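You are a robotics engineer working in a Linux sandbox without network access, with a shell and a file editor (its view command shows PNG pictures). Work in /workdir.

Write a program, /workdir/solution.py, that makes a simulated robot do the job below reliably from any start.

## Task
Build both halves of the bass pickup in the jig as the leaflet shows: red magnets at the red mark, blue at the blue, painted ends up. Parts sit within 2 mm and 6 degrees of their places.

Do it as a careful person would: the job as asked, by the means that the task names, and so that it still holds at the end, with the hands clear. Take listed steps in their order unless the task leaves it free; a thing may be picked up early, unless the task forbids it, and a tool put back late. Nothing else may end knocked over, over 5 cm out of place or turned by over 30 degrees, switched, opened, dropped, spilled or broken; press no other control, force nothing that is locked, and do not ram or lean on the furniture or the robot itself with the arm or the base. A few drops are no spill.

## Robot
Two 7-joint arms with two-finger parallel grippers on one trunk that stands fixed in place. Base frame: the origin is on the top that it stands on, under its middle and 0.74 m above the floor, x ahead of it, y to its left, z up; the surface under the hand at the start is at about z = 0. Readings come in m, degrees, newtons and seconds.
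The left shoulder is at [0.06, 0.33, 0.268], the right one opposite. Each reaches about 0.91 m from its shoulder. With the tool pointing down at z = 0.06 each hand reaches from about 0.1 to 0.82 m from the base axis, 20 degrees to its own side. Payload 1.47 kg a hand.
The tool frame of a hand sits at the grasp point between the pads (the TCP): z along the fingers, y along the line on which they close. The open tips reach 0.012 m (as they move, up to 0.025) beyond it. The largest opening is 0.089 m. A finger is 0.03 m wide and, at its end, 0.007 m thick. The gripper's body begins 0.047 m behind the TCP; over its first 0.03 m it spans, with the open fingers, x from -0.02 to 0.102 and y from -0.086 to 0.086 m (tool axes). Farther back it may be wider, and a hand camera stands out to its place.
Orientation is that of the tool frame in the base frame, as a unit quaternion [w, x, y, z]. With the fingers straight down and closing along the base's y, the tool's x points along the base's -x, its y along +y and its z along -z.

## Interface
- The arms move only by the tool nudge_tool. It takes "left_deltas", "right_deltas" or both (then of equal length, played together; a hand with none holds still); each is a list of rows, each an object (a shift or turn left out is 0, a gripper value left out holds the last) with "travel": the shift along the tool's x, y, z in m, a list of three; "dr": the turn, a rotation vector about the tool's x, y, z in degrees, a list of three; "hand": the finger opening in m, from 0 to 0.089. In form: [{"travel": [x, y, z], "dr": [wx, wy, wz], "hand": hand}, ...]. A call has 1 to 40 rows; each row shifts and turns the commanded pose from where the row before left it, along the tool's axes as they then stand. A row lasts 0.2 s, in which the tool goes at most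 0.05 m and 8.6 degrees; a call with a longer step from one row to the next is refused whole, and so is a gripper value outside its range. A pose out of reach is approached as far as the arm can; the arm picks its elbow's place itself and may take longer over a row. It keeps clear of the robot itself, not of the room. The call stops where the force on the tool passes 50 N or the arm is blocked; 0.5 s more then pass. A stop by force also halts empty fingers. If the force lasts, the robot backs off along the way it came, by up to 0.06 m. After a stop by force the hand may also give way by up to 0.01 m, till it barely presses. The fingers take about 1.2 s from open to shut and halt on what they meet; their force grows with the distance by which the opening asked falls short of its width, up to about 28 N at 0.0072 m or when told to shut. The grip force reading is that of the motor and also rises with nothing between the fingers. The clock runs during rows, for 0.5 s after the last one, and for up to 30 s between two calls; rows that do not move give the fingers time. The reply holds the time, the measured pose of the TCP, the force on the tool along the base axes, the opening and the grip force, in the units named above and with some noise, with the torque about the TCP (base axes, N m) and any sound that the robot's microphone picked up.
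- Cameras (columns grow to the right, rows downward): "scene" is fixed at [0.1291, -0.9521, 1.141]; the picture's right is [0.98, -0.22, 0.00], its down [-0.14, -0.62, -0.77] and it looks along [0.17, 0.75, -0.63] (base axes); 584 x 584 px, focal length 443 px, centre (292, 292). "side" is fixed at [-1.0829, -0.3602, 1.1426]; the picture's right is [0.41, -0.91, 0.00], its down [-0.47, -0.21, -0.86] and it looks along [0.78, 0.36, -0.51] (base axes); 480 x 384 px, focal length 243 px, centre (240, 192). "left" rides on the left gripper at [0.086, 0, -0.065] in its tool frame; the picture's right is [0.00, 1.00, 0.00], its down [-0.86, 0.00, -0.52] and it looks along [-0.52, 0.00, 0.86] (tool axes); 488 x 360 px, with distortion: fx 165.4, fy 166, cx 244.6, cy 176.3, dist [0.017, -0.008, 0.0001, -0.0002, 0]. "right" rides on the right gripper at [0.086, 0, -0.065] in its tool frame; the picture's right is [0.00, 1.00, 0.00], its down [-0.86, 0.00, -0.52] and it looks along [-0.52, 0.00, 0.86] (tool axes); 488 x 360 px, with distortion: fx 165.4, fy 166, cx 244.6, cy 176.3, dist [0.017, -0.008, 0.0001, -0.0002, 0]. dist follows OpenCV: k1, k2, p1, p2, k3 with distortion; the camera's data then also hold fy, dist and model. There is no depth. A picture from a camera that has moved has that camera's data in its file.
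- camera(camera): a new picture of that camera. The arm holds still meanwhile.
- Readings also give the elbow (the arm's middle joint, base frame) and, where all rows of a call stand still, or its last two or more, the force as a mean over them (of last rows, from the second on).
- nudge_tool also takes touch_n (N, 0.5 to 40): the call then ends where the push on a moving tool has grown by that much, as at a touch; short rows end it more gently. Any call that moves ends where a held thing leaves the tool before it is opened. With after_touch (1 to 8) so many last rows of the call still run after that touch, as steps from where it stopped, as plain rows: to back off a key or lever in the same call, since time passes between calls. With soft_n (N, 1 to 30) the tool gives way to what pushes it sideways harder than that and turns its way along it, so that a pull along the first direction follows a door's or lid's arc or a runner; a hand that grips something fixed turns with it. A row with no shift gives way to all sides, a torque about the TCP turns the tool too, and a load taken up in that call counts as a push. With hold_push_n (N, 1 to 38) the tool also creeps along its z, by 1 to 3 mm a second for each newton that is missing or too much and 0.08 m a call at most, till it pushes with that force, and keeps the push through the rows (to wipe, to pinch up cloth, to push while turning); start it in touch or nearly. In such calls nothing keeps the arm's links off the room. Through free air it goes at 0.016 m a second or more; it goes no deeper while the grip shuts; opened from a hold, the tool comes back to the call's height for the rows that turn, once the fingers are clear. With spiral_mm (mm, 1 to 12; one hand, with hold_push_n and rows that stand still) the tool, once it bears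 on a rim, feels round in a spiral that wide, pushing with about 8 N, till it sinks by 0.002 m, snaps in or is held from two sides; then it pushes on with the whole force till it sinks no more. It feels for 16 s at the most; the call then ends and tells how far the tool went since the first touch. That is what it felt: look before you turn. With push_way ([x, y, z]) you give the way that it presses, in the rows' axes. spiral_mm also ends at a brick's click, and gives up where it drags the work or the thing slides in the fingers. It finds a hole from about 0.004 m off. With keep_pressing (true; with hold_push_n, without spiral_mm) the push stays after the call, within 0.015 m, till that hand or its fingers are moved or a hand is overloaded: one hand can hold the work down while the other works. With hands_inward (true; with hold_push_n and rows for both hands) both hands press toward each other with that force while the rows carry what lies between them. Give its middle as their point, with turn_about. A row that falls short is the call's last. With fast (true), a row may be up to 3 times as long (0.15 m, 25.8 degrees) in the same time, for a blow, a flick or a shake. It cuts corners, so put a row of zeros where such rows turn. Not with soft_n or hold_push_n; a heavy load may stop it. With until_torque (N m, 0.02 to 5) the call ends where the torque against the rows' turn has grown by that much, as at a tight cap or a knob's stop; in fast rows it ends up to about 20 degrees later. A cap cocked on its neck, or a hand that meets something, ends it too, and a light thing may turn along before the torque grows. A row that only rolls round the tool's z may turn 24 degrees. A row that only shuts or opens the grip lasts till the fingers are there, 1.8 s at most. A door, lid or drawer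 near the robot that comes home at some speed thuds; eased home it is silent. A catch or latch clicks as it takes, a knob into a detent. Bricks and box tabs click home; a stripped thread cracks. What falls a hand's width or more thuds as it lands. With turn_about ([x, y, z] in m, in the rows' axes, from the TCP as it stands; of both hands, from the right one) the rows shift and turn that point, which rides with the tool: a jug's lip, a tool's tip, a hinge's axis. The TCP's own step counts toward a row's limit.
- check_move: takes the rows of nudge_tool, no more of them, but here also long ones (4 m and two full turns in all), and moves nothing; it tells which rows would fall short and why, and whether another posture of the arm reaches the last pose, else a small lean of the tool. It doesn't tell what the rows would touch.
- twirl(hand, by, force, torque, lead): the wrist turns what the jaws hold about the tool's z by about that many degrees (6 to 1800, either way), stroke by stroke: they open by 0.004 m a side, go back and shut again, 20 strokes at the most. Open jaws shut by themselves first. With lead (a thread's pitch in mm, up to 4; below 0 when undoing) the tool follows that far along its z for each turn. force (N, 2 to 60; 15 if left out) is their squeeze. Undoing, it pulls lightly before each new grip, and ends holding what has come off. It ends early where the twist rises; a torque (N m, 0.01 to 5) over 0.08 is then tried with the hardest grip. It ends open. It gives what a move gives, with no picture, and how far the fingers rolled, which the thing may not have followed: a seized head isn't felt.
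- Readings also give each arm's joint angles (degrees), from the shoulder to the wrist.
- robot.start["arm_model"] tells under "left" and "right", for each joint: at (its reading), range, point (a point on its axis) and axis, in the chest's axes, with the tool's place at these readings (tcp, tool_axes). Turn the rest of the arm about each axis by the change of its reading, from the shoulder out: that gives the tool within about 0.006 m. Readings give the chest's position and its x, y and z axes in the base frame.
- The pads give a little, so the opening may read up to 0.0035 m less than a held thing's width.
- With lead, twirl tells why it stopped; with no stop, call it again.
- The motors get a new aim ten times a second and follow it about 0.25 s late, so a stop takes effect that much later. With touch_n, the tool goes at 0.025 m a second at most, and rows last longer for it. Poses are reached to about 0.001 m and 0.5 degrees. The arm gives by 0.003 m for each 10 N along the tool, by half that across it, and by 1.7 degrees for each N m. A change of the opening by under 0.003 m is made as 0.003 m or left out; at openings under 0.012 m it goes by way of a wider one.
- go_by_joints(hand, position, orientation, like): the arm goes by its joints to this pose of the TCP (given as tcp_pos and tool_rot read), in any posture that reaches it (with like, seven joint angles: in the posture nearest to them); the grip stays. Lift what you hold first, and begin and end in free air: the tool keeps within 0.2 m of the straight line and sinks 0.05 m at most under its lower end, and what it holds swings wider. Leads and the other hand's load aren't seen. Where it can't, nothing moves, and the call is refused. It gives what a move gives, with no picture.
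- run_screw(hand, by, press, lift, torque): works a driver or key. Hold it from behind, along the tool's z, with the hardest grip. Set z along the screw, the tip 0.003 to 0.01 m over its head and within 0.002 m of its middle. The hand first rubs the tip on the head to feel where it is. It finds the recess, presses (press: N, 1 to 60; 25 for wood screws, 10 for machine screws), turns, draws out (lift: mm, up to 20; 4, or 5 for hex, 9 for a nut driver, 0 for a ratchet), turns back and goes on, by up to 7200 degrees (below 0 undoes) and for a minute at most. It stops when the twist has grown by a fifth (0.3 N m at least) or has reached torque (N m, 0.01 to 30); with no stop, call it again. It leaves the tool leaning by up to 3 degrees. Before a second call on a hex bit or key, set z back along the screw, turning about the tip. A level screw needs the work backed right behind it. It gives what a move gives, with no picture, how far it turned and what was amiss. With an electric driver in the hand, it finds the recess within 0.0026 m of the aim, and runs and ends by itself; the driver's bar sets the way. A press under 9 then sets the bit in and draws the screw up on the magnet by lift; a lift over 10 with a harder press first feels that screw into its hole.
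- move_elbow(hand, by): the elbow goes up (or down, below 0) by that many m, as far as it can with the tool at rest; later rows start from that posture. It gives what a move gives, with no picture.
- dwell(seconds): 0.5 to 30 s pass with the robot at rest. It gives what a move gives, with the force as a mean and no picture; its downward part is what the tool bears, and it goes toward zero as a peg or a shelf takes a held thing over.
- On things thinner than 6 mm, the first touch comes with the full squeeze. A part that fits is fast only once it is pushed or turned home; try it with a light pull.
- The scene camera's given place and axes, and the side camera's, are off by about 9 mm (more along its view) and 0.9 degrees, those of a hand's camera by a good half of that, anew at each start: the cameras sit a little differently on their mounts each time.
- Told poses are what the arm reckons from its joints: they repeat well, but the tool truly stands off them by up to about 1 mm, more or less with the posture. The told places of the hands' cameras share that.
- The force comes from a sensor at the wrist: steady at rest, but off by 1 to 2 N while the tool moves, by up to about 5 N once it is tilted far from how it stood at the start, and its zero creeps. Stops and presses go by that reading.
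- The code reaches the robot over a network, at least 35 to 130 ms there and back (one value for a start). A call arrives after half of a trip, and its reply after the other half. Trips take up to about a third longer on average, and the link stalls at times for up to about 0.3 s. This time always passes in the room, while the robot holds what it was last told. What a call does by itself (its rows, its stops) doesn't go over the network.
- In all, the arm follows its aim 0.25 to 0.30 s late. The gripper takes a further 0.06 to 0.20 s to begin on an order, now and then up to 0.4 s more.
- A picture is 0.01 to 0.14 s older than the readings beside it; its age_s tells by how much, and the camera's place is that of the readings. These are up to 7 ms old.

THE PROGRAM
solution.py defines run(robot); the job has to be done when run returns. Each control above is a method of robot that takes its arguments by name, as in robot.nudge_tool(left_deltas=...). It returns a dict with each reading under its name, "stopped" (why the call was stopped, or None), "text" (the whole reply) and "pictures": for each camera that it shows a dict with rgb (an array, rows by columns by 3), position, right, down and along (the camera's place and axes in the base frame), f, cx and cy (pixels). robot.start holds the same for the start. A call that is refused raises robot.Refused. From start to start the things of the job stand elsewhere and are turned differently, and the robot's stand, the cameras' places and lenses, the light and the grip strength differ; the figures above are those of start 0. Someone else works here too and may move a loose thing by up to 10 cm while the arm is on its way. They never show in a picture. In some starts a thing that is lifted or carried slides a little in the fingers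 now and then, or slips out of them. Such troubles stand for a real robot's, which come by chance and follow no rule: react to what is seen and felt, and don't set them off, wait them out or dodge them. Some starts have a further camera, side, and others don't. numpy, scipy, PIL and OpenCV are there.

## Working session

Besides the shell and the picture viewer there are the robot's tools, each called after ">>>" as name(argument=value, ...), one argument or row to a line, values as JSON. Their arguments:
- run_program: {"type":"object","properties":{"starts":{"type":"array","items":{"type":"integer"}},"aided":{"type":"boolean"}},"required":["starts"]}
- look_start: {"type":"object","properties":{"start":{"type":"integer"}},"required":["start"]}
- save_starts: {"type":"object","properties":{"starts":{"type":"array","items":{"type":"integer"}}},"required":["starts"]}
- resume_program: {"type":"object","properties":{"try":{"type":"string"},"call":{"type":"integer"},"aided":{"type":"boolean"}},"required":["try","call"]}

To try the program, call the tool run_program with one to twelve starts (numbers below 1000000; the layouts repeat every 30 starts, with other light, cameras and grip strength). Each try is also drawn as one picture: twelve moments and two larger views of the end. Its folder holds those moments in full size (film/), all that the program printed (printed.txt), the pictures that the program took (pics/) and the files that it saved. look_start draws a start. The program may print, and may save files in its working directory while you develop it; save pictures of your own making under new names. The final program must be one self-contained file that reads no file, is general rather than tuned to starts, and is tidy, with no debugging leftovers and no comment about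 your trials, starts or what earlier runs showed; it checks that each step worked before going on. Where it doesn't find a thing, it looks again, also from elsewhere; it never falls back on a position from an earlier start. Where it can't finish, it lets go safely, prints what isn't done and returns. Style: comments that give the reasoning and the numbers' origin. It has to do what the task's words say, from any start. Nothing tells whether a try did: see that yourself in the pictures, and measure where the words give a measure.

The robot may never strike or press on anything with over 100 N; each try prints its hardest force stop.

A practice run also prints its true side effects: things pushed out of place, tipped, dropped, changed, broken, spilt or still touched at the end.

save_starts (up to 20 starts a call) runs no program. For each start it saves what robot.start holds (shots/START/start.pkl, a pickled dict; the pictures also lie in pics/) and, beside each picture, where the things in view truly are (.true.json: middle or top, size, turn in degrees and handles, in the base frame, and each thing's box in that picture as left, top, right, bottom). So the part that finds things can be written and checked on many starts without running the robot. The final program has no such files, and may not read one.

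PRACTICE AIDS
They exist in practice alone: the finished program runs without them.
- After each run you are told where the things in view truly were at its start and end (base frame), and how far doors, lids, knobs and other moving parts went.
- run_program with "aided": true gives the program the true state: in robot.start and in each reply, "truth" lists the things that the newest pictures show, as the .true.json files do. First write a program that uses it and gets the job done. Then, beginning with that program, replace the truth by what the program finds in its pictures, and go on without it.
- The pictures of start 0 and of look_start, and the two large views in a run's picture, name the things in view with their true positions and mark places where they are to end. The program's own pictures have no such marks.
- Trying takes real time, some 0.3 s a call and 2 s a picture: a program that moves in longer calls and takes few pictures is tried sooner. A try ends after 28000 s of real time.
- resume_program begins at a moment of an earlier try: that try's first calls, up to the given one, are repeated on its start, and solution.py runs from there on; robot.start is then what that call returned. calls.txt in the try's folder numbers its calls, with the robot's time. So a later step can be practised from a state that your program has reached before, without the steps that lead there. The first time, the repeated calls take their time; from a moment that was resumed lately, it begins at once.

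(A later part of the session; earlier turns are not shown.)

```bash
cd /workdir; cat src/e_plan.py src/f_job.py
```

```text
# --------------------------------------------------------------------------- ways to hold things

# How far the finger tips go below a thing's top. On a plate they pass its underside by 2 mm;
# on a magnet they leave 11 mm free, of which 6 go into the coil before it is let go.
DEPTH = {"plate": 0.004, "coil": 0.010, "cover": 0.009, "red": 0.009, "blue": 0.009}
AT_EDGE = 0.0105    # this far from a finger's middle, a magnet is flush with its edge


class Grip:
    """`held` is the thing's pose in the tool, `width` what the jaws span, `room` their gap on
    either side before they shut. `drawback` counts against it when grips are compared."""

    def __init__(self, held, width, room, drawback):
        self.held, self.width, self.drawback = held, width, drawback
        self.opening = width + 2 * room
        # What the fingers sweep as they shut; they thicken from 7 mm by 1 mm in 9.
        self.fingers = np.array([[x, side * y, tip_reach(width) - up]
                                 for x in np.linspace(-0.015, 0.015, 7) for side in (1, -1)
                                 for up in (0.001, 0.008, 0.016, 0.028)
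                                 for y in np.linspace(width / 2 + MM, self.opening / 2 + 0.007 + up / 9, 3)])


def from_above(kind, along=0.0, room=0.005, drawback=0.0, endwise=False, lean=0):
    """A grip on an upright thing, which sits `along` toward the camera's side of the fingers."""
    width = SIZE[kind][0 if endwise else 1]
    axes = about_y(lean) @ pointing_down(90 * endwise).T
    return Grip(Pose([along, 0, tip_reach(width) - DEPTH[kind]], axes), width, room, drawback)


def on_its_side(direction, along, room=0.005, drawback=0.0):
    """A grip on a lying magnet. The tips aim 1.5 mm below its underside, to stop on the floor."""
    width = MAGNET_LENGTH if direction % 180 else 2 * MAGNET_RADIUS
    axes = about_z(direction) @ about_y(90)
    middle = np.array([along, 0, tip_reach(width) - MAGNET_RADIUS - 1.5 * MM])
    return Grip(Pose(middle + axes[:, 2] * MAGNET_LENGTH / 2, axes), width, room, drawback)


def grips_for(thing, to_slot, floor):
    rooms = ((0.005, 0), (0.0025, 2))
    if thing.lies and to_slot:      # its painted end stands 12 mm clear, for the other hand to take
        return [on_its_side(0, 0.017, room, tight) for room, tight in rooms]
    if thing.lies:
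        return [on_its_side(direction, along, room, tight + (direction % 180 > 0))
                for direction in (0, 90, 180) for along in (0, AT_EDGE, -AT_EDGE) for room, tight in rooms]
    if thing.kind in COLOURS:       # a lean takes the wrist away from the arm's own column
        return [from_above(thing.kind, along, room, tight + hidden + lean / 4, lean=lean)
                for along, hidden in ((AT_EDGE, 0), (0, 1), (-AT_EDGE, 3)) for lean in (0, 12)
                for room, tight in rooms]
    if thing.kind == "plate" and thing.pose.p[2] - max(floor, BOARD_TOP) < 0.006:
        # Off its riser, level tips ride up over a plate. Leaning ones bite with their corners.
        return [from_above("plate", np.copysign(0.015, lean), room, tight, lean=lean)
                for lean in (-15, 15) for room, tight in rooms]
    return [from_above(thing.kind, along, room + MM, tight + odd, endwise)
            for along, endwise, odd in ((0, False, 0), (0.012, False, 1), (-0.012, False, 2), (0, True, 4))
            for room, tight in rooms]


def turnings(thing):
    """The poses that are the same to a thing's shape."""
    spins = [0] if thing.lies else range(0, 360, 15) if thing.kind in COLOURS else (0, 180)
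    return [thing.pose.spun(degrees) for degrees in spins]


def clearance(points, boxes):
    """The least gap between some points and the boxes that stand higher than they are."""
    return min(box.distance(points[points[:, 2] < box.top]).min(initial=1.0) for box in boxes) if boxes else 1.0


HAND = np.array([[0.102, 0, -0.047], [0.102, 0, -0.09], *([x, y, -0.047] for x in (-0.02, 0.02) for y in (-0.07, 0.07))])


def strain(arm, tool):
    """How awkward a tool pose is for an arm: 0 is easy, 10 is at the limit."""
    def excess(value, scale):
        return (max(value, 0) / scale) ** 2

    # With the fingers down, an arm reaches from 0.185 to 0.72 m from its column.
    reach = np.linalg.norm(tool.backed(WRIST).p[:2] - arm.column)
    if not 0.14 < reach < 0.71:
        return np.inf
    hand = tool(HAND)
    to_columns = min(np.linalg.norm(hand[:, :2] - arm.column * [1, side], axis=1).min() for side in (1, -1))
    # The leaflet stands right behind the work and leans back by 0.73 m for each m of height.
    toward_leaflet = (hand[:, 0] - 0.73 * hand[:, 2]).max()
    return (excess(0.23 - reach, 0.015) + excess(reach - 0.66, 0.02) + excess(0.14 - to_columns, 0.015)
            + excess(toward_leaflet - 0.37, 0.02) + excess(0.055 - hand[:, 2].min(), 0.005)
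            + excess(abs(arm.roll(tool)) - 165, 7))


class Plan:
    def __init__(self, cost, arm, thing, grip, pose):
        self.cost, self.arm, self.thing, self.grip, self.pose = cost, arm, thing, grip, pose


# --------------------------------------------------------------------------- the bench

# For each kind: how high its top ends above the jig; how far above that it first meets a
# rim (the brackets, the coil's face, the magnets' ends); and how far above it is let go.
TOP = {"plate": 0.002, "coil": 0.018, "cover": 0.020, "red": 0.022, "blue": 0.022}
RIM = {"plate": 0.005, "coil": 0.003, "cover": 0.016, "red": 0.016, "blue": 0.016}
LET_GO = {"plate": 0.002, "coil": 0.0, "cover": 0.0, "red": 0.010, "blue": 0.010}
SPARE_SPOTS = ([0.045, 0.035, 0], [-0.045, -0.035, 0])      # the jig's two bare quarters


class Slot:
    """A part's place. It is `tried` once a part was held over it, and `buried` once the next
    layer is on, which both hides the part and keeps it there."""

    def __init__(self, kind, half, hole=np.zeros(3)):
        self.kind, self.half, self.hole = kind, half, hole
        self.filled = self.tried = self.buried = False

    def __str__(self):
        part = f"{self.kind} magnet" if self.kind in COLOURS else self.kind
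        return f"a {part} at the {self.half} mark"


class Bench:
    """What is known to stand where, and which hand and grip suit a move best."""

    def __init__(self, arms):
        self.arms, self.jig, self.stand, self.loose = arms, None, None, []
        self.coils = {half: Pose(NEST[half]) for half in COLOURS}      # where they sit in their nests
        self.failed = []        # arms and tool poses that did not work out
        # The leaflet's order: plates, coils, red magnets, blue magnets, covers.
        self.slots = [*(Slot(kind, half) for kind in ("plate", "coil") for half in COLOURS),
                      *(Slot(half, half, hole) for half in COLOURS for hole in HOLES),
                      *(Slot("cover", half) for half in COLOURS)]

    def place_of(self, slot):
        """A slot in the jig's frame. Magnets and covers follow the coil, which has some play."""
        base = Pose(NEST[slot.half]) if slot.kind == "plate" else self.coils[slot.half]
        return base @ Pose(slot.hole + UP * TOP[slot.kind])

    def open_holes(self, half):
        return [slot.hole for slot in self.slots if slot.kind == half and not slot.filled]

    def missing(self):
        return [slot for slot in self.slots if not slot.filled]

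    def seated(self):
        return [Thing(slot.kind, self.jig @ self.place_of(slot)) for slot in self.slots if slot.filled]

    def fill(self, slot):
        slot.filled = True
        for earlier in self.slots[:self.slots.index(slot)]:
            earlier.buried |= earlier.half == slot.half and earlier.kind != slot.kind

    def fixtures(self):
        boxes = [Box("jig", self.jig), *([Box("stand", self.stand)] if self.stand else [])]
        boxes += [Box("bracket", self.jig @ Pose(nest + end)) for nest in NEST.values() for end in BRACKETS]
        return boxes + [Box(thing.kind, thing.pose) for thing in self.seated()]

    def floor_under(self, point):
        """The height of what a magnet at this point would rest on."""
        holes = [(self.stand(STAND_HOLES), STAND_HOLE_FLOOR)] if self.stand else []
        holes += [(self.jig(self.coils[half](HOLES)), JIG_TOP + TOP["plate"]) for half in COLOURS
                  if any(slot.filled for slot in self.slots if (slot.kind, slot.half) == ("coil", half))]
        for places, floor in holes:
            if np.linalg.norm((places - point)[:, :2], axis=1).min() < MAGNET_RADIUS and point[2] < floor + 0.024:
                return floor
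        return max([0, *(box.top for box in self.fixtures() if box.distance(point)[0] < MM and box.top < point[2])])

    def others(self, thing):
        return [Box(other.kind, other.pose) for other in self.loose if other is not thing]

    def vacant(self, thing, poses):
        """Those of the poses at which nothing loose lies in the thing's way."""
        others = self.others(thing)
        return [pose for pose in poses if clearance(Box(thing.kind, pose).filling() + UP * MM, others) > MM]

    def ways_in(self, thing, slot):
        """The poses at which a thing can be let go in a slot."""
        place = self.jig @ self.place_of(slot)
        return [pose.raised(LET_GO[slot.kind]) for pose in self.vacant(thing, [place, place.spun(180)])]

    def spare_places(self, thing):
        poses = []
        for spot in SPARE_SPOTS:
            for degrees in range(0, 360, 30 if thing.kind in COLOURS else 180):
                if thing.lies:
                    cap = about_z(degrees)[:, 0] * MAGNET_LENGTH / 3 + UP * MAGNET_RADIUS
                    poses.append(self.jig @ lying(spot + cap, degrees))
                else:
                    poses.append(self.jig @ Pose(spot + UP * SIZE[thing.kind][2], about_z(degrees)))
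        return self.vacant(thing, poses)

    def easiest(self, arm, grip, thing, poses):
        """Of several poses of a thing, the one at which a hand holds it most easily, and the cost."""
        boxes, best = self.others(thing) + self.fixtures(), (np.inf, None)
        for pose in poses:
            tool = pose @ grip.held.inv()
            cost = strain(arm, tool) + arm.twist_to(tool) / 300
            cost += 8 * sum(who is arm and np.linalg.norm(tool.p - failed.p) < 0.008
                            and np.trace(tool.R.T @ failed.R) > 2.9 for who, failed in self.failed)
            if cost < best[0]:
                fingers = tool(grip.fingers)        # the floor merely stops the tips
                fingers[:, 2] = np.maximum(fingers[:, 2], Box(thing.kind, pose).bottom + 1.5 * MM)
                gap = clearance(fingers, boxes) / MM
                cost += max(5 - gap, 0) ** 2 / 2 if gap > 0 else np.inf
                if cost < best[0]:
                    best = cost, pose
        return best

    def plans(self, thing, slot, busy):
        """Each way to bring a thing to a slot or, without a slot, to a spare place."""
        targets = self.ways_in(thing, slot) if slot else self.spare_places(thing)
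        grips = grips_for(thing, slot, self.floor_under(thing.pose.p + UP * 0.004))
        for (arm, other), grip in itertools.product(itertools.permutations(self.arms), grips):
            placer = (other, from_above(thing.kind, AT_EDGE)) if thing.lies and slot else (arm, grip)
            pick_cost, pose = self.easiest(arm, grip, thing, turnings(thing))
            cost = pick_cost + self.easiest(*placer, thing, targets)[0] + grip.drawback
            if cost < np.inf:
                yield Plan(cost + (arm is not busy) + 3 * (1 - thing.pose.match), arm, thing, grip, pose)

    def best_plan(self, slot, busy):
        """The easiest move that fills a slot. If there is none, or only a poor one, a move
        that sets something aside (once): what lies on the nest, else a part or its neighbour."""
        def near(point):
            return [thing for thing in self.loose if Box(thing.kind, thing.pose).distance(point)[0] < 0.035]

        parts = [thing for thing in self.loose if thing.kind == slot.kind]
        if not parts:
            raise Setback(f"nothing was found for {slot}")
        direct = [plan for thing in parts for plan in self.plans(thing, slot, busy)]
        best = min(direct, key=lambda plan: plan.cost, default=None)
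        if best and best.cost < 25:
            return best, slot
        for things in (near(self.jig(NEST[slot.half])), parts, [t for part in parts for t in near(part.pose.p)]):
            movable = [thing for thing in things
                       if np.linalg.norm((self.jig(SPARE_SPOTS) - thing.pose.p)[:, :2], axis=1).min() > 0.015]
            aside = min((plan for thing in movable for plan in self.plans(thing, None, busy)),
                        key=lambda plan: plan.cost, default=None)
            if aside and (not best or aside.cost < best.cost - 10):
                return aside, None
        if not best:
            raise Setback(f"no hand can get at the part for {slot}")
        return best, slot


# --------------------------------------------------------------------------- the job

HOVER = 0.048       # finger tips at this height clear everything on the bench
STATIONS = {"left": (0.02, 0.155, 0.29, 0.425), "right": (-0.115, -0.25, -0.385, -0.52)}
SWEEPS = ((0.285, 0.0), (0.23, 0.04), (0.31, -0.04))    # the camera's x and a sideways shift, by turns
PATIENCE = 10      # setbacks in all
# Where to try next, in mm along the tool's x and y, if a part lands on a rim. The holes and
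# nests catch 0.7 mm; the arm scatters by half of that, and the camera is least sure along x.
SEARCH = ((0, 0), (0, 0), (1, 0), (-1, 0), (0, 0.8), (0, -0.8), (2, 0), (-2, 0))


def survey_pose(arm, x, y):
    """Leaning by 15 degrees, the camera looks nearly straight down from 0.245 m and takes in
    a strip 0.3 m deep. The fingers stay above the clutter at the bench's ends. Out there the
    hand turns outward, which keeps its last joint off the limit."""
    yaw = arm.outward * max(arm.outward * heading([x, y] - arm.column) + 20, 0)
    axes = pointing_down(yaw) @ about_y(15)
    return Pose([x, y, 0] - axes @ arm.eye, axes).at_height(0.16)


def looking_at(point, yaw, z):
    """A pose from which the camera sees a point clear of the fingers."""
    axes = pointing_down(yaw)
    return Pose(point - axes[:, 0] * 0.03, axes).at_height(z)


class Job:
    def __init__(self, robot):
        self.arms = [Arm(robot, side) for side in ("left", "right")]
        self.bench = Bench(self.arms)
        self.busy = self.arms[0]        # the arm that is at work; the other one waits aside
        self.load = self.grip = None    # what it holds, and how
        self.sweeps = self.fumbles = 0

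    # ---- taking turns

    def other(self, arm):
        return self.arms[arm is self.arms[0]]

    def park(self, arm):
        if abs(arm.aim.p[1]) < 0.6 or arm.aim.p[2] < 0.24:
            arm.go(Pose([0.2, 0.62 * arm.outward, 0.25], pointing_down(150 * arm.outward)))

    def use(self, arm):
< truncated lines 286-367 >
...          found += [thing for thing in find_magnets(views, colour, bench.jig, bench.floor_under)
                      if clearance(thing.pose([CAP]), coils) > 1.5 * MM]
        found = [thing for thing in found if not any(
            other.kind == thing.kind and np.linalg.norm(other.pose.p - thing.pose.p) < 0.006
            for other in bench.seated())]
        # A cover that sits askew on its coil shows no dark holes; it is looked for there.
        for slot in bench.slots:
            if slot.kind == "cover" and slot.tried and not slot.filled:
                found.append(Thing("cover", bench.jig @ bench.place_of(slot)))
                found[-1].pose.match = 0.45
        # There are no spare parts, so of each kind only the likeliest count.
        bench.loose = [thing for kind in dict.fromkeys(wanted) for thing in distinct(
            [thing for thing in found if thing.kind == kind], 0.005, 0)[:wanted.count(kind)]]

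    def is_seated(self, view, jig, slot):
        """Whether a picture shows the slot's part in its place, well within 2 mm and 6 degrees."""
        bench = self.bench
        if slot.kind in COLOURS:
            want = jig @ bench.place_of(slot)
            pose = fit([view], magnet_shape(slot.kind), want, leeway(1, 1, swell=BLEED), (2.5, 1.5, 1.5))
        else:
            want = jig @ Pose(NEST[slot.half] + UP * TOP[slot.kind])
            holes = bench.open_holes(slot.half) if slot.kind == "coil" else ()
            pose = best_fit([view], flat_shape(slot.kind, holes), around(want, 1.5 * MM), leeway(1.5, 1.5, 1, 2, 2, 3))
        off = want.inv() @ pose
        # With one end on a bracket, a part tilts by 3 degrees or more.
        good = pose.match > 0.5 and abs(off.p).max() < 1.6 * MM and off.tilt < 2.5 and abs(off.yaw) < 4
        if good and slot.kind == "coil":
            self.sight_coil(view, jig, slot.half)
        return good

    def audit(self):
        """Look at each half again, to see which of its topmost parts are in their places."""
        for half in COLOURS:
            slots = [slot for slot in self.bench.slots if slot.half == half and slot.tried and not slot.buried]
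            doubtful = slots
            # Seen along the row, a magnet that stands on the coil would pass for one in the next hole.
            poses = [looking_at(self.bench.jig(NEST[half]), self.bench.jig.yaw + yaw, 0.085) for yaw in (50, 130, 230, 310)]
            choices = sorted(itertools.product(self.arms, poses), key=lambda choice: (
                strain(*choice) + 3 * (choice[0] is not self.busy) + choice[0].twist_to(choice[1]) / 100))
            for arm, pose in choices[:2]:       # a doubt has to stand from a second side
                if doubtful:
                    self.use(arm)
                    arm.go(pose, hand=OPEN)
                    view = arm.look()
                    jig = self.sight_jig(view)
                    doubtful = [slot for slot in doubtful if not self.is_seated(view, jig, slot)]
            for slot in slots:
                slot.filled = False
                if slot not in doubtful:
                    self.bench.fill(slot)

    # ---- taking

    def sight_part(self, view, thing):
        """A loose part from close by, just before it is taken."""
        shape = loose_shape(thing.kind, thing.lies)
        if thing.lies:
            pose = best_fit([view], shape, around(thing.pose), leeway(0, 3, 3, 8, swell=BLEED))
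            turned = fit_lying([view], thing.kind, pose(CAP))
            pose = turned if turned.match > pose.match + 0.05 else pose
        elif thing.kind in COLOURS:
            pose = best_fit([view], shape, around(thing.pose), leeway(3, 3, swell=BLEED))
        else:
            pose = fit_flat([view], thing.kind, thing.pose)
        if pose.match < 0.5:
            raise Setback(f"a {thing.kind} part is not where it was")
        thing.pose = pose

    def close_on(self, arm, thing, grip):
        """Slide the open fingers along the thing and shut them. Returns the grip as it came out."""
        hold = thing.pose @ grip.held.inv()
        arm.move(hold.backed((hold.inv() @ arm.aim).p[2] * -1))
        arm.feel(hold, 4, slow=0.010)
        if (hold.inv() @ arm.pose).p[2] < -3.5 * MM:
            raise Setback(f"the fingers met something on their way to a {thing.kind} part")
        held = arm.pose.inv() @ thing.pose
        arm.grip(0)
        if not -4 * MM < arm.opening - grip.width < 2 * MM:     # the pads give by up to 3.5 mm
            arm.grip(max(grip.opening, arm.opening + 6 * MM))
            raise Setback(f"the fingers did not get hold of a {thing.kind} part")
        grip = copy.copy(grip)      # shutting has centred and squared the thing between the pads
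        grip.held = Pose([held.p[0], grip.held.p[1], held.p[2]], grip.held.R)
        return grip

    def take(self, plan):
        arm, thing, grip = plan.arm, plan.thing, plan.grip
        self.use(arm)
        thing.pose.R = plan.pose.R
        hold = thing.pose @ grip.held.inv()
        self.attempt(arm, hold)
        rise = max(HOVER - hold(grip.fingers)[:, 2].min(), 0.022)
        arm.go(hold.backed(rise / -hold.R[2, 2]), then=[hold], hand=grip.opening)
        self.sight_part(arm.look(), thing)
        change = hold.inv() @ thing.pose @ grip.held.inv()
        if np.linalg.norm(change.p) > 0.012 or np.linalg.norm(turn_vector(change.R)) > np.radians(25):
            self.worked()       # it lies so differently that the grip has to be chosen anew
            return
        self.grip, self.load, self.fumbles = self.close_on(arm, thing, grip), thing, 0
        self.bench.loose.remove(thing)
        self.worked()
        # A magnet has to come straight out of its hole.
        arm.move(arm.aim.raised(0.02), step=0.01)

    def hand_over(self):
        """No single hand can stand a lying magnet up over the coil. So one hand holds it out
        aslant, and the other takes its painted end as if it stood."""
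        giver, taker = self.busy, self.other(self.busy)
        giver.go(Pose([0.28, 0, 0.10], pointing_down(90 * giver.outward) @ about_y(50)))
        thing, grip = Thing(self.load.kind, giver.pose @ self.grip.held), from_above(self.load.kind, AT_EDGE)
        hold = thing.pose @ grip.held.inv()
        taker.go(hold.backed(0.10), then=[hold], hand=grip.opening)
        try:
            views = []
            for aside, back in ((0.04, 0.04), (-0.04, 0.04), (0, 0.014)):       # from either side, for the depth
                taker.move(thing.pose @ grip.held.inv() @ Pose([0, aside, -back]), step=0.02)
                views.append(taker.look())
                if len(views) > 1:
                    thing.pose = best_fit(views, magnet_shape(thing.kind), around(thing.pose),
                                          leeway(2, 2, 2, swell=BLEED))
                    if thing.pose.match < 0.5:
                        raise Setback("the magnet is not where the other hand should hold it")
            grip = self.close_on(taker, thing, grip)
        except Setback:
            taker.move(taker.aim.backed(0.10), step=0.02)
            raise
        self.busy, self.grip, self.load = taker, grip, Thing(thing.kind, thing.pose.levelled())
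        giver.grip(grip.opening)
        giver.move(giver.aim.backed(0.08), step=0.02)
        self.park(giver)

    # ---- placing

    def sight_load(self, view, doubt):
        """Where the load sits in the hand. Mostly as it was taken, but it may have slid."""
        kind, held = self.load.kind, self.grip.held
        if view.arm.opening < self.grip.width - 4 * MM:
            raise Setback(f"a {kind} part has slipped out of the hand")
        shape = loose_shape(kind, body=True)
        if kind in COLOURS:
            # One view can't tell a magnet's depth, and a shadow on it looks like a shift. So
            # the grip's own figures stand until a miss gives reason to doubt them.
            pose = fit([view], shape, view.tool @ held, leeway(0.2, 0.2), (1.5, 1.5))
            slides = [held.varied([x * MM, 0, 0, 0, np.radians(pitch), 0])
                      for x in (0, 3, -3) for pitch in (0, 12, -12) if doubt and pose.match < 0.45]
            loose = leeway(1.5, 0.4, 0, 0, 5)
        else:
            pose = fit([view], shape, view.tool @ held, leeway(1, 1, 1, 0.3, 0.3, 1))
            slides = [held.shifted([x * MM, 0, z * MM]) for x in (0, 4, -4) for z in (0, 3, -3)]
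            loose = leeway(3, 3, 3, 3, 8, 2)
        if pose.match < 0.8 and slides:
            slid = best_fit([view], shape, [view.tool @ slide for slide in slides], loose)
            pose = slid if slid.match > pose.match + 0.15 else pose
        if pose.match < 0.4 and kind not in COLOURS:
            raise Setback(f"a {kind} part does not sit in the hand as it should")
        return view.tool.inv() @ pose

    def let_go(self, opening):
        arm = self.busy
        if arm.aim.p[2] < arm.pose.p[2] + 0.5 * MM:     # tips that bear on something jam as they open
            arm.move(arm.aim.at_height(arm.pose.p[2] + MM))
        arm.grip(opening)
        self.load = None
        arm.move(arm.aim.raised(0.012), step=0.01)

    def try_in(self, slot, spin, attempt):
        """Line the load up by sight and lower it by touch. Returns whether it went in."""
        arm, kind = self.busy, slot.kind
        view = arm.look()
        held = self.sight_load(view, attempt > 0)
        view = view.past([Thing(kind, view.tool @ held)], MM)
        jig = self.sight_jig(view)
        if kind in COLOURS:
            self.sight_coil(view, jig, slot.half)
        goal = (jig @ self.bench.place_of(slot).spun(spin)).raised(LET_GO[kind]) @ held.inv()
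        goal = goal.shifted(about_z(goal.yaw)[:, :2] @ SEARCH[attempt] * MM)
        drop = RIM[kind] - LET_GO[kind]
        arm.settle(goal.raised(drop + 2 * MM))
        # A magnet is let go on its way down; the rest is set down, and the arm gives 2 mm at 7 N.
        beyond = 0 if kind in COLOURS else 2.5 * MM
        arm.feel(arm.aim.at_height(goal.p[2] - beyond), 7, step=MM)
        short = arm.pose.p[2] - goal.p[2]
        if short < 1.8 * MM:
            return True
        arm.move(arm.aim.at_height(goal.p[2] + max(drop, short) + 0.007), step=0.01)
        if kind in COLOURS and short > drop + 1.5 * MM and not attempt:      # it has slid down
            self.grip.held = self.grip.held.shifted([0, 0, min(short - drop, 6 * MM)])
        return False

    def seat(self, slot):
        """Carry the load to its slot, put it in and check it."""
        arm, bench, kind = self.busy, self.bench, slot.kind
        _, target = bench.easiest(arm, self.grip, self.load, bench.ways_in(self.load, slot))
        if target is None:
            raise Setback(f"the way is not free for {slot}")
        spin = round(((bench.jig @ bench.place_of(slot)).inv() @ target).yaw)
        goal = target @ self.grip.held.inv()
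        self.attempt(arm, goal)
        arm.go(goal.raised(RIM[kind] - LET_GO[kind] + 0.008), then=[goal])
        self.worked()
        slot.tried = True
        if not any(self.try_in(slot, spin, attempt) for attempt in range(len(SEARCH))):
            raise Setback(f"{slot} would not go in")
        self.let_go(self.grip.width + 0.007)
        bench.fill(slot)        # if in doubt, until the audit says otherwise from two sides
        arm.move(Pose(arm.aim.p - arm.aim.R[:, 0] * 0.02, arm.aim.R).at_height(TRAVEL_Z), hand=0.05)
        view = arm.look()
        jig = self.sight_jig(view)
        if kind in COLOURS:
            self.sight_coil(view, jig, slot.half)
        if not self.is_seated(view, jig, slot):
            raise Setback(f"{slot} does not seem to sit right")

    def put_aside(self):
        arm, bench, thing = self.busy, self.bench, self.load
        _, target = bench.easiest(arm, self.grip, thing, bench.spare_places(thing))
        if target is None:
            raise Setback("there is no spare place")
        goal = target @ self.grip.held.inv()
        self.attempt(arm, goal)
        arm.go(goal.raised(0.025), then=[goal])
        self.worked()
        self.sight_jig(arm.look().past([Thing(thing.kind, arm.pose @ self.grip.held)], 2 * MM))
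        arm.feel(goal.raised(-0.004), 3, slow=0.012)
        self.let_go(self.grip.width + 0.007)
        thing.pose, target.match = target, 1.0
        bench.loose.append(thing)

    # ---- the whole

    def advance(self, slot):
        """One move toward filling a slot."""
        if not self.load:
            plan, slot = self.bench.best_plan(slot, self.busy)
            self.take(plan)
        if not self.load:
            return
        if slot is None or self.load.kind != slot.kind or self.fumbles > 2:
            self.put_aside()
            return
        if self.load.lies:
            self.hand_over()
        self.seat(slot)

    def recover(self):
        """After a setback: get clear, and look again at whatever may have changed."""
        for arm in self.arms:
            if arm.aim.p[2] < TRAVEL_Z:
                arm.move(arm.aim.backed(0.02), arm.aim.backed(0.02).at_height(0.11), step=0.02)
        arm = self.busy
        if self.load:
            arm.grip(0)     # a stop by force halts the fingers; empty ones now shut
            if arm.opening < self.grip.width - 4 * MM:
                self.load = None
        if not self.load:
            self.take_stock()
            return
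        self.fumbles += 1
        self.use(arm)
        views = []
        for shift in (0.06, -0.06):
            y = self.bench.jig.p[1] + shift
            arm.go(survey_pose(arm, SWEEPS[self.fumbles % len(SWEEPS)][0], y))
            views.append(arm.look())
        self.find_jig(views)

    def build(self):
        for _ in range(PATIENCE):
            try:
                self.recover()
                for _ in range(2 * len(self.bench.slots)):      # each part, and once aside before
                    if self.bench.missing():
                        self.advance(self.bench.missing()[0])
                self.audit()
                if not self.bench.missing():
                    return
            except Setback as setback:
                print(f"{setback}; looking again")

    def set_down(self):
        """The last resort: lower the load where the hand is."""
        self.busy.feel(self.busy.aim.at_height(tip_reach(0)), 3)
        self.let_go(self.grip.width + 0.007)

    def finish(self):
        """Leave nothing in the hands, and the hands clear of the work."""
        for step in (self.put_aside, self.set_down):
            try:
                if self.load:
                    step()
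            except Setback as setback:
                print(setback)
        try:
            self.park(self.busy)
        except Setback as setback:
            print(setback)


def run(robot):
    job = Job(robot)
    job.build()
    job.finish()
    missing = [str(slot) for slot in job.bench.missing()]
    print("Not done: " + "; ".join(missing) if missing else "Both halves are built.")
```

```bash
cd /workdir; cat src/c_view.py
```

```text
# --------------------------------------------------------------------------- pictures

class View:
    """One picture of a hand's camera, with the geometry that goes with it."""

    def __init__(self, picture, arm):
        self.arm, self.tool = arm, arm.pose
        self.rgb = picture["rgb"].astype(np.float32)
        self.focal = np.array([picture["f"], picture.get("fy", picture["f"])])
        self.centre = np.array([picture["cx"], picture["cy"]])
        self.dist = np.array(picture.get("dist", np.zeros(5)))
        u, _, vt = np.linalg.svd(np.transpose([picture[k] for k in ("right", "down", "along")]))
        # The picture's own position is rounded to 1 mm; the tool's reading is ten times finer.
        self.told = Pose(self.tool(arm.eye), u @ vt)
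        # What blocks the view, as boxes (a frame and two corners): each finger and its knuckle.
        half, tip = arm.opening / 2, tip_reach(arm.opening)
        self.blinds = [(self.tool, [-0.0158, side * (half + 0.3 * MM), -0.06], [0.0158, side * (half + thick), end])
                       for side in (1, -1) for thick, end in ((0.011, tip + 0.5 * MM), (0.045, tip - 0.036))]

    def past(self, things, margin):
        """The same view, for whatever shows past some things."""
        view = copy.copy(self)
        view.blinds = self.blinds + [(thing.pose, corners(thing.kind).min(0) - margin,
                                      corners(thing.kind).max(0) + margin) for thing in things]
        return view

    def camera(self, mount=None):
        return self.told.varied(self.arm.mount if mount is None else mount)

    def project(self, points, mount=None):
        camera = self.camera(mount)
        local = (np.asarray(points) - camera.p) @ camera.R
        flat = np.clip(local[..., :2] / np.maximum(local[..., 2:], 1e-4), -2.2, 2.2)
        x, y = flat[..., 0], flat[..., 1]
        k1, k2, p1, p2, k3 = self.dist
        r2 = np.minimum(x * x + y * y, 4.0)
        radial = 1 + r2 * (k1 + r2 * (k2 + r2 * k3))
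        bent = np.stack([x * radial + 2 * p1 * x * y + p2 * (r2 + 2 * x * x),
                         y * radial + 2 * p2 * x * y + p1 * (r2 + 2 * y * y)], -1)
        return bent * self.focal + self.centre

    def rays(self, pixels):
        matrix = np.diag([*self.focal, 1.0])
        matrix[:2, 2] = self.centre
        flat = cv2.undistortPoints(np.reshape(pixels, (-1, 1, 2)).astype(float), matrix, self.dist)
        return np.c_[flat[:, 0], np.ones(len(flat))] @ self.camera().R.T

    def on_level(self, pixels, z):
        """Where the pixels' rays meet the level z."""
        origin, rays = self.camera().p, self.rays(pixels)
        return origin + rays * ((z - origin[2]) / np.minimum(rays[:, 2:], -1e-6))

    def sample(self, pixels, image=None):
        image = self.rgb if image is None else image
        grid = np.asarray(pixels, np.float32).reshape(-1, pixels.shape[-2], 2)
        values = cv2.remap(image, grid, None, cv2.INTER_CUBIC, borderMode=cv2.BORDER_REPLICATE)
        return values.reshape(pixels.shape[:-1] + image.shape[2:])

    def sees(self, points):
        """Which points lie in the picture and are not hidden."""
        pixels = self.project(points)
        height, width = self.rgb.shape[:2]
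        seen = (pixels.min(-1) > 4) & (pixels[..., 0] < width - 5) & (pixels[..., 1] < height - 75)
        for frame, *ends in self.blinds:
            eye = frame.inv()(self.camera().p)
            way = frame.inv()(points) - eye
            way[abs(way) < 1e-9] = 1e-9
            a, b = ((corner - eye) / way for corner in ends)
            enter, leave = np.minimum(a, b).max(-1), np.maximum(a, b).min(-1)
            seen &= (enter > leave) | (enter > 1)
        return seen


# --------------------------------------------------------------------------- fitting outlines

# Colour keys: the weights for red, green and blue under which a shape is brighter than
# what lies around it. ANY takes an edge between any two colours.
ANY = np.zeros(3)
DARK = -np.ones(3) / np.sqrt(3)
PAINT = {"red": unit([1.0, -1.45, 0.45]), "blue": unit([0.35, -1.35, 1.0])}


def edges(points, tangents, inside, key):
    """Samples of an outline, one to a row: place, direction, a point inside, colour key."""
    points = np.asarray(points, float)
    return np.hstack([np.broadcast_to(part, points.shape) for part in (points, tangents, inside, key)])


def oblong(length, width, key, middle=(0, 0, 0), corner=3 * MM):
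    """The straight sides of a level rectangle, sampled every 2.5 mm."""
    sides = []
    for along, across, span, reach in ((0, 1, length, width), (1, 0, width, length)):
        steps = np.linspace(corner - span / 2, span / 2 - corner, int(span / 0.0025) - 1)
        for sign in (1, -1):
            points = np.outer(steps, np.eye(3)[along]) + np.eye(3)[across] * sign * reach / 2
            sides.append(edges(points + middle, np.eye(3)[along], middle, key))
    return np.vstack(sides)


def arc(middle, radius, key, start=0.0, span=2 * np.pi, count=16, inside=None):
    angle = start + span * (np.arange(count) + 0.5) / count
    cos, sin = np.cos(angle), np.sin(angle)
    return edges(np.c_[cos, sin, 0 * cos] * radius + middle, np.c_[-sin, cos, 0 * cos],
                 middle if inside is None else inside, key)


def find_edges(view, pose, outline, reach, swell):
    """For each visible sample: its place, the edge pixel found within `reach` px across the
    outline (grown by `swell` px), the direction across, and whether there was an edge at all."""
    outline = outline[view.sees(pose(outline[:, :3]))]
    points, keys = outline[:, :3], outline[:, 9:]
    if not len(points):
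        return points, np.zeros((0, 2)), np.zeros((0, 2)), np.zeros(0, bool)
    pixels = view.project(pose(points))
    along = view.project(pose(points + outline[:, 3:6] * 1e-4)) - pixels
    along /= np.maximum(np.linalg.norm(along, axis=1, keepdims=True), 1e-9)
    across = along[:, ::-1] * [1, -1]
    across *= np.sign(((pixels - view.project(pose(outline[:, 6:9]))) * across).sum(1))[:, None]
    pixels = pixels + across * swell
    steps = np.arange(-reach - 1, reach + 1.01, 0.25)
    lines = pixels[:, None] + across[:, None] * steps[:, None]
    profile = sum(view.sample(lines + k * along[:, None]) for k in (-0.7, 0, 0.7)) / 3
    slope = ndimage.gaussian_filter1d(profile, 2.0, axis=1, order=1) * 4
    strength = np.where(keys.any(1)[:, None], -(slope * keys[:, None]).sum(2),
                        np.linalg.norm(slope, axis=2))
    peaks = (strength == ndimage.maximum_filter1d(strength, 3, axis=1)) & (abs(steps) <= reach)
    best = np.clip((strength * peaks * np.exp(-(steps / reach) ** 2)).argmax(1), 1, len(steps) - 2)
    rows = np.arange(len(points))
    a, b, c = (strength[rows, best + k] for k in (-1, 0, 1))
    offset = steps[best] + 0.125 * np.clip((a - c) / np.minimum(a - 2 * b + c, -1e-9), -1, 1)
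    found = peaks[rows, best] & (b > 2.5)       # grain alone gives up to 2 levels a pixel
    return points, pixels + across * offset[:, None], across, found


def leeway(x=0.0, y=0.0, z=0.0, roll=0.0, pitch=0.0, yaw=0.0, swell=0.0):
    """How far a pose may be off along and about its own axes, in mm and degrees, and by how
    many pixels the thing may look larger or smaller all round."""
    return np.maximum(np.r_[np.array([x, y, z]) * MM, np.radians([roll, pitch, yaw]), swell], 1e-7)


MOUNT_LEEWAY = leeway(6, 6, 6, 0.6, 0.6, 0.6)[:6]       # the makers' figures for a hand's camera
BLEED = 0.6     # in a soft picture, a bright bench eats up to a pixel into a magnet's paint


def fit(views, shape, guess, loose, reaches=(4, 2.5, 1.5, 1.5), calibrate=False):
    """The pose at which a shape's outline lies best on the edges in the views.

    `shape(eye)` gives the outline as seen from a point in its own frame. With `calibrate`
    the camera's mount is solved for, too. The pose gets a `match`: the share of the visible
    outline that lies within 0.8 px of an edge, and `seen`: the share that is visible."""
    arm = views[0].arm
    scale = np.r_[loose, MOUNT_LEEWAY] if calibrate else loose
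    state = np.r_[np.zeros(7), arm.mount / MOUNT_LEEWAY] if calibrate else np.zeros(7)

    def misfit(state, pairs):
        change, swell, mount = np.split(state * scale, [6, 7])
        pose, mount = guess.varied(change), mount if calibrate else None
        return swell + np.concatenate([((view.project(pose(points), mount) - pixels) * across).sum(1)
                                       for view, (points, pixels, across, _) in zip(views, pairs)])

    for reach in reaches:
        pose, swell = guess.varied((state * scale)[:6]), state[6] * scale[6]
        outlines = [shape(pose.inv()(view.camera().p)) for view in views]
        pairs = [find_edges(view, pose, outline, reach, swell) for view, outline in zip(views, outlines)]
        found = np.concatenate([pair[3] for pair in pairs])
        error = misfit(state, pairs)
        slopes = np.transpose([(misfit(state + step * 1e-6 / scale, pairs) - error) * size / 1e-6
                               for step, size in zip(np.eye(len(state)), scale)])
        change = np.zeros(len(state))
        for tolerance in np.geomspace(reach, max(0.35, reach / 5), 5):
            # Stray edges weigh little. Neighbouring samples share their errors, so each
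            # counts as good to 0.6 px only, though it scatters by 0.2.
            weight = found / (1 + ((error + slopes @ change) / tolerance) ** 2) / 0.6 ** 2
            change = -np.linalg.solve(slopes.T @ (slopes * weight[:, None]) + np.eye(len(state)),
                                      slopes.T @ (error * weight) + state)
        state = state + change
        if calibrate:
            arm.mount = state[7:] * MOUNT_LEEWAY
    pose = guess.varied((state * scale)[:6])
    pose.match = np.sum(found & (abs(misfit(state, pairs)) < 0.8)) / max(len(found), 1)
    pose.seen = len(found) / sum(map(len, outlines))
    return pose


# --------------------------------------------------------------------------- the things
# Sizes in m, measured by triangulation. A thing's frame has its origin in the middle of its
# top face (for a magnet: of its painted end), z up and x along its length.

COLOURS = ("red", "blue")
SIZE = {"plate": (0.056, 0.026, 0.002), "coil": (0.056, 0.026, 0.016), "cover": (0.061, 0.031, 0.014),
        "jig": (0.190, 0.130, 0.018), "stand": (0.140, 0.096, 0.018),
        "bracket": (0.012, 0.034, 0.005),
        "red": (0.008, 0.008, 0.020), "blue": (0.008, 0.008, 0.020)}
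JIG_TOP, BOARD_TOP, STAND_HOLE_FLOOR = SIZE["jig"][2], 0.008, 0.012
BRACKETS = np.array([[x, 0, SIZE["bracket"][2]] for x in (-0.026, 0.026)])    # from a nest's middle
NEST = {"red": np.array([-0.040, 0.022, 0]), "blue": np.array([0.040, -0.022, 0])}
MARK = {"red": np.array([-0.040, 0.051, 0]), "blue": np.array([0.040, -0.051, 0])}
MARK_SIZE = (0.062, 0.014)
HOLES = np.outer([-0.018, -0.006, 0.006, 0.018], [1, 0, 0])
HOLE_RADIUS = {"coil": 0.0041, "cover": 0.0044}
STAND_HOLES = np.array([[x, y, 0] for x in (-0.048, -0.016, 0.016, 0.048) for y in (-0.026, 0.026)])
MAGNET_RADIUS, MAGNET_LENGTH = 0.004, 0.020
BAND = (0.001, 0.0045)      # the paint's full width lies this far below the chamfered end
CAP = -UP * np.mean(BAND)

OUTLINE = {
    "jig": np.vstack([oblong(*MARK_SIZE, PAINT[c], MARK[c] + 0.3 * MM * UP, 1.5 * MM) for c in COLOURS]),
    "plate": oblong(0.0555, 0.0256, ANY),       # its edges are rounded off a little
    **{kind: oblong(*SIZE[kind][:2], ANY) for kind in ("coil", "cover", "stand")},
}


def flat_shape(kind, holes=()):
    """The outline of a thing's top face, with those of its four holes that are open."""
    outline = np.vstack([OUTLINE[kind], *(arc(hole, HOLE_RADIUS[kind], DARK) for hole in holes)])
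    return lambda eye: outline


def magnet_shape(colour, body=False):
    """The outline of a magnet's painted end and, with `body`, of its bare steel too."""
    def shape(eye):
        facing = np.arctan2(eye[1], eye[0])
        near, far = facing - np.pi / 2, facing + np.pi / 2
        key = PAINT[colour]
        parts = [arc(-UP * BAND[0], MAGNET_RADIUS, key, far if eye[2] > 0 else near, np.pi, 10, CAP),
                 arc(-UP * BAND[1], MAGNET_RADIUS, key, near, np.pi, 10, CAP)]
        for side in (near, far):
            rim = np.array([np.cos(side), np.sin(side), 0]) * MAGNET_RADIUS
            parts.append(edges(rim - np.outer(np.linspace(*BAND, 3), UP), UP, CAP, key))
            if body:
                parts.append(edges(rim - np.outer(np.linspace(0.35, 0.9, 8), UP * MAGNET_LENGTH), UP, CAP, ANY))
        if body:
            parts.append(arc(-UP * (MAGNET_LENGTH - BAND[0]), MAGNET_RADIUS, ANY,
                             far if eye[2] < -MAGNET_LENGTH else near, np.pi, 6, CAP))
        return np.vstack(parts)
    return shape


def loose_shape(kind, body=False):
    if kind in COLOURS:
        return magnet_shape(kind, body)
    return flat_shape(kind, HOLES if kind in HOLE_RADIUS else ())


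class Thing:
    def __init__(self, kind, pose):
        self.kind, self.pose = kind, pose

    @property
    def lies(self):
        """Whether it is a magnet on its side."""
        return bool(self.kind in COLOURS and self.pose.tilt > 45)


def corners(kind):
    return np.array(list(itertools.product((-0.5, 0.5), (-0.5, 0.5), (-1, 0)))) * SIZE[kind]


class Box:
    """The upright box round a thing, squared up with its longest level side."""

    def __init__(self, kind, pose):
        self.axes = about_z(heading(pose.R[:, np.argmax(np.hypot(*pose.R[:2]) * SIZE[kind])]))
        points = pose(corners(kind)) @ self.axes
        self.low, self.high = points.min(0), points.max(0)
        self.bottom, self.top = self.low[2], self.high[2]

    def distance(self, points):
        """How far points lie beside the box, seen from above; below 0 within it."""
        local = (np.atleast_2d(points) @ self.axes)[:, :2]
        beyond = np.maximum(self.low[:2] - local, local - self.high[:2])
        return np.linalg.norm(beyond.clip(0), axis=1) + beyond.max(1).clip(None, 0)

    def filling(self):
        """Points all over its underside, 4 mm apart at most."""
        x, y = (np.linspace(a, b, int((b - a) / 0.004) + 2) for a, b in zip(self.low[:2], self.high[:2]))
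        return np.array(list(itertools.product(x, y, [self.bottom]))) @ self.axes.T
```

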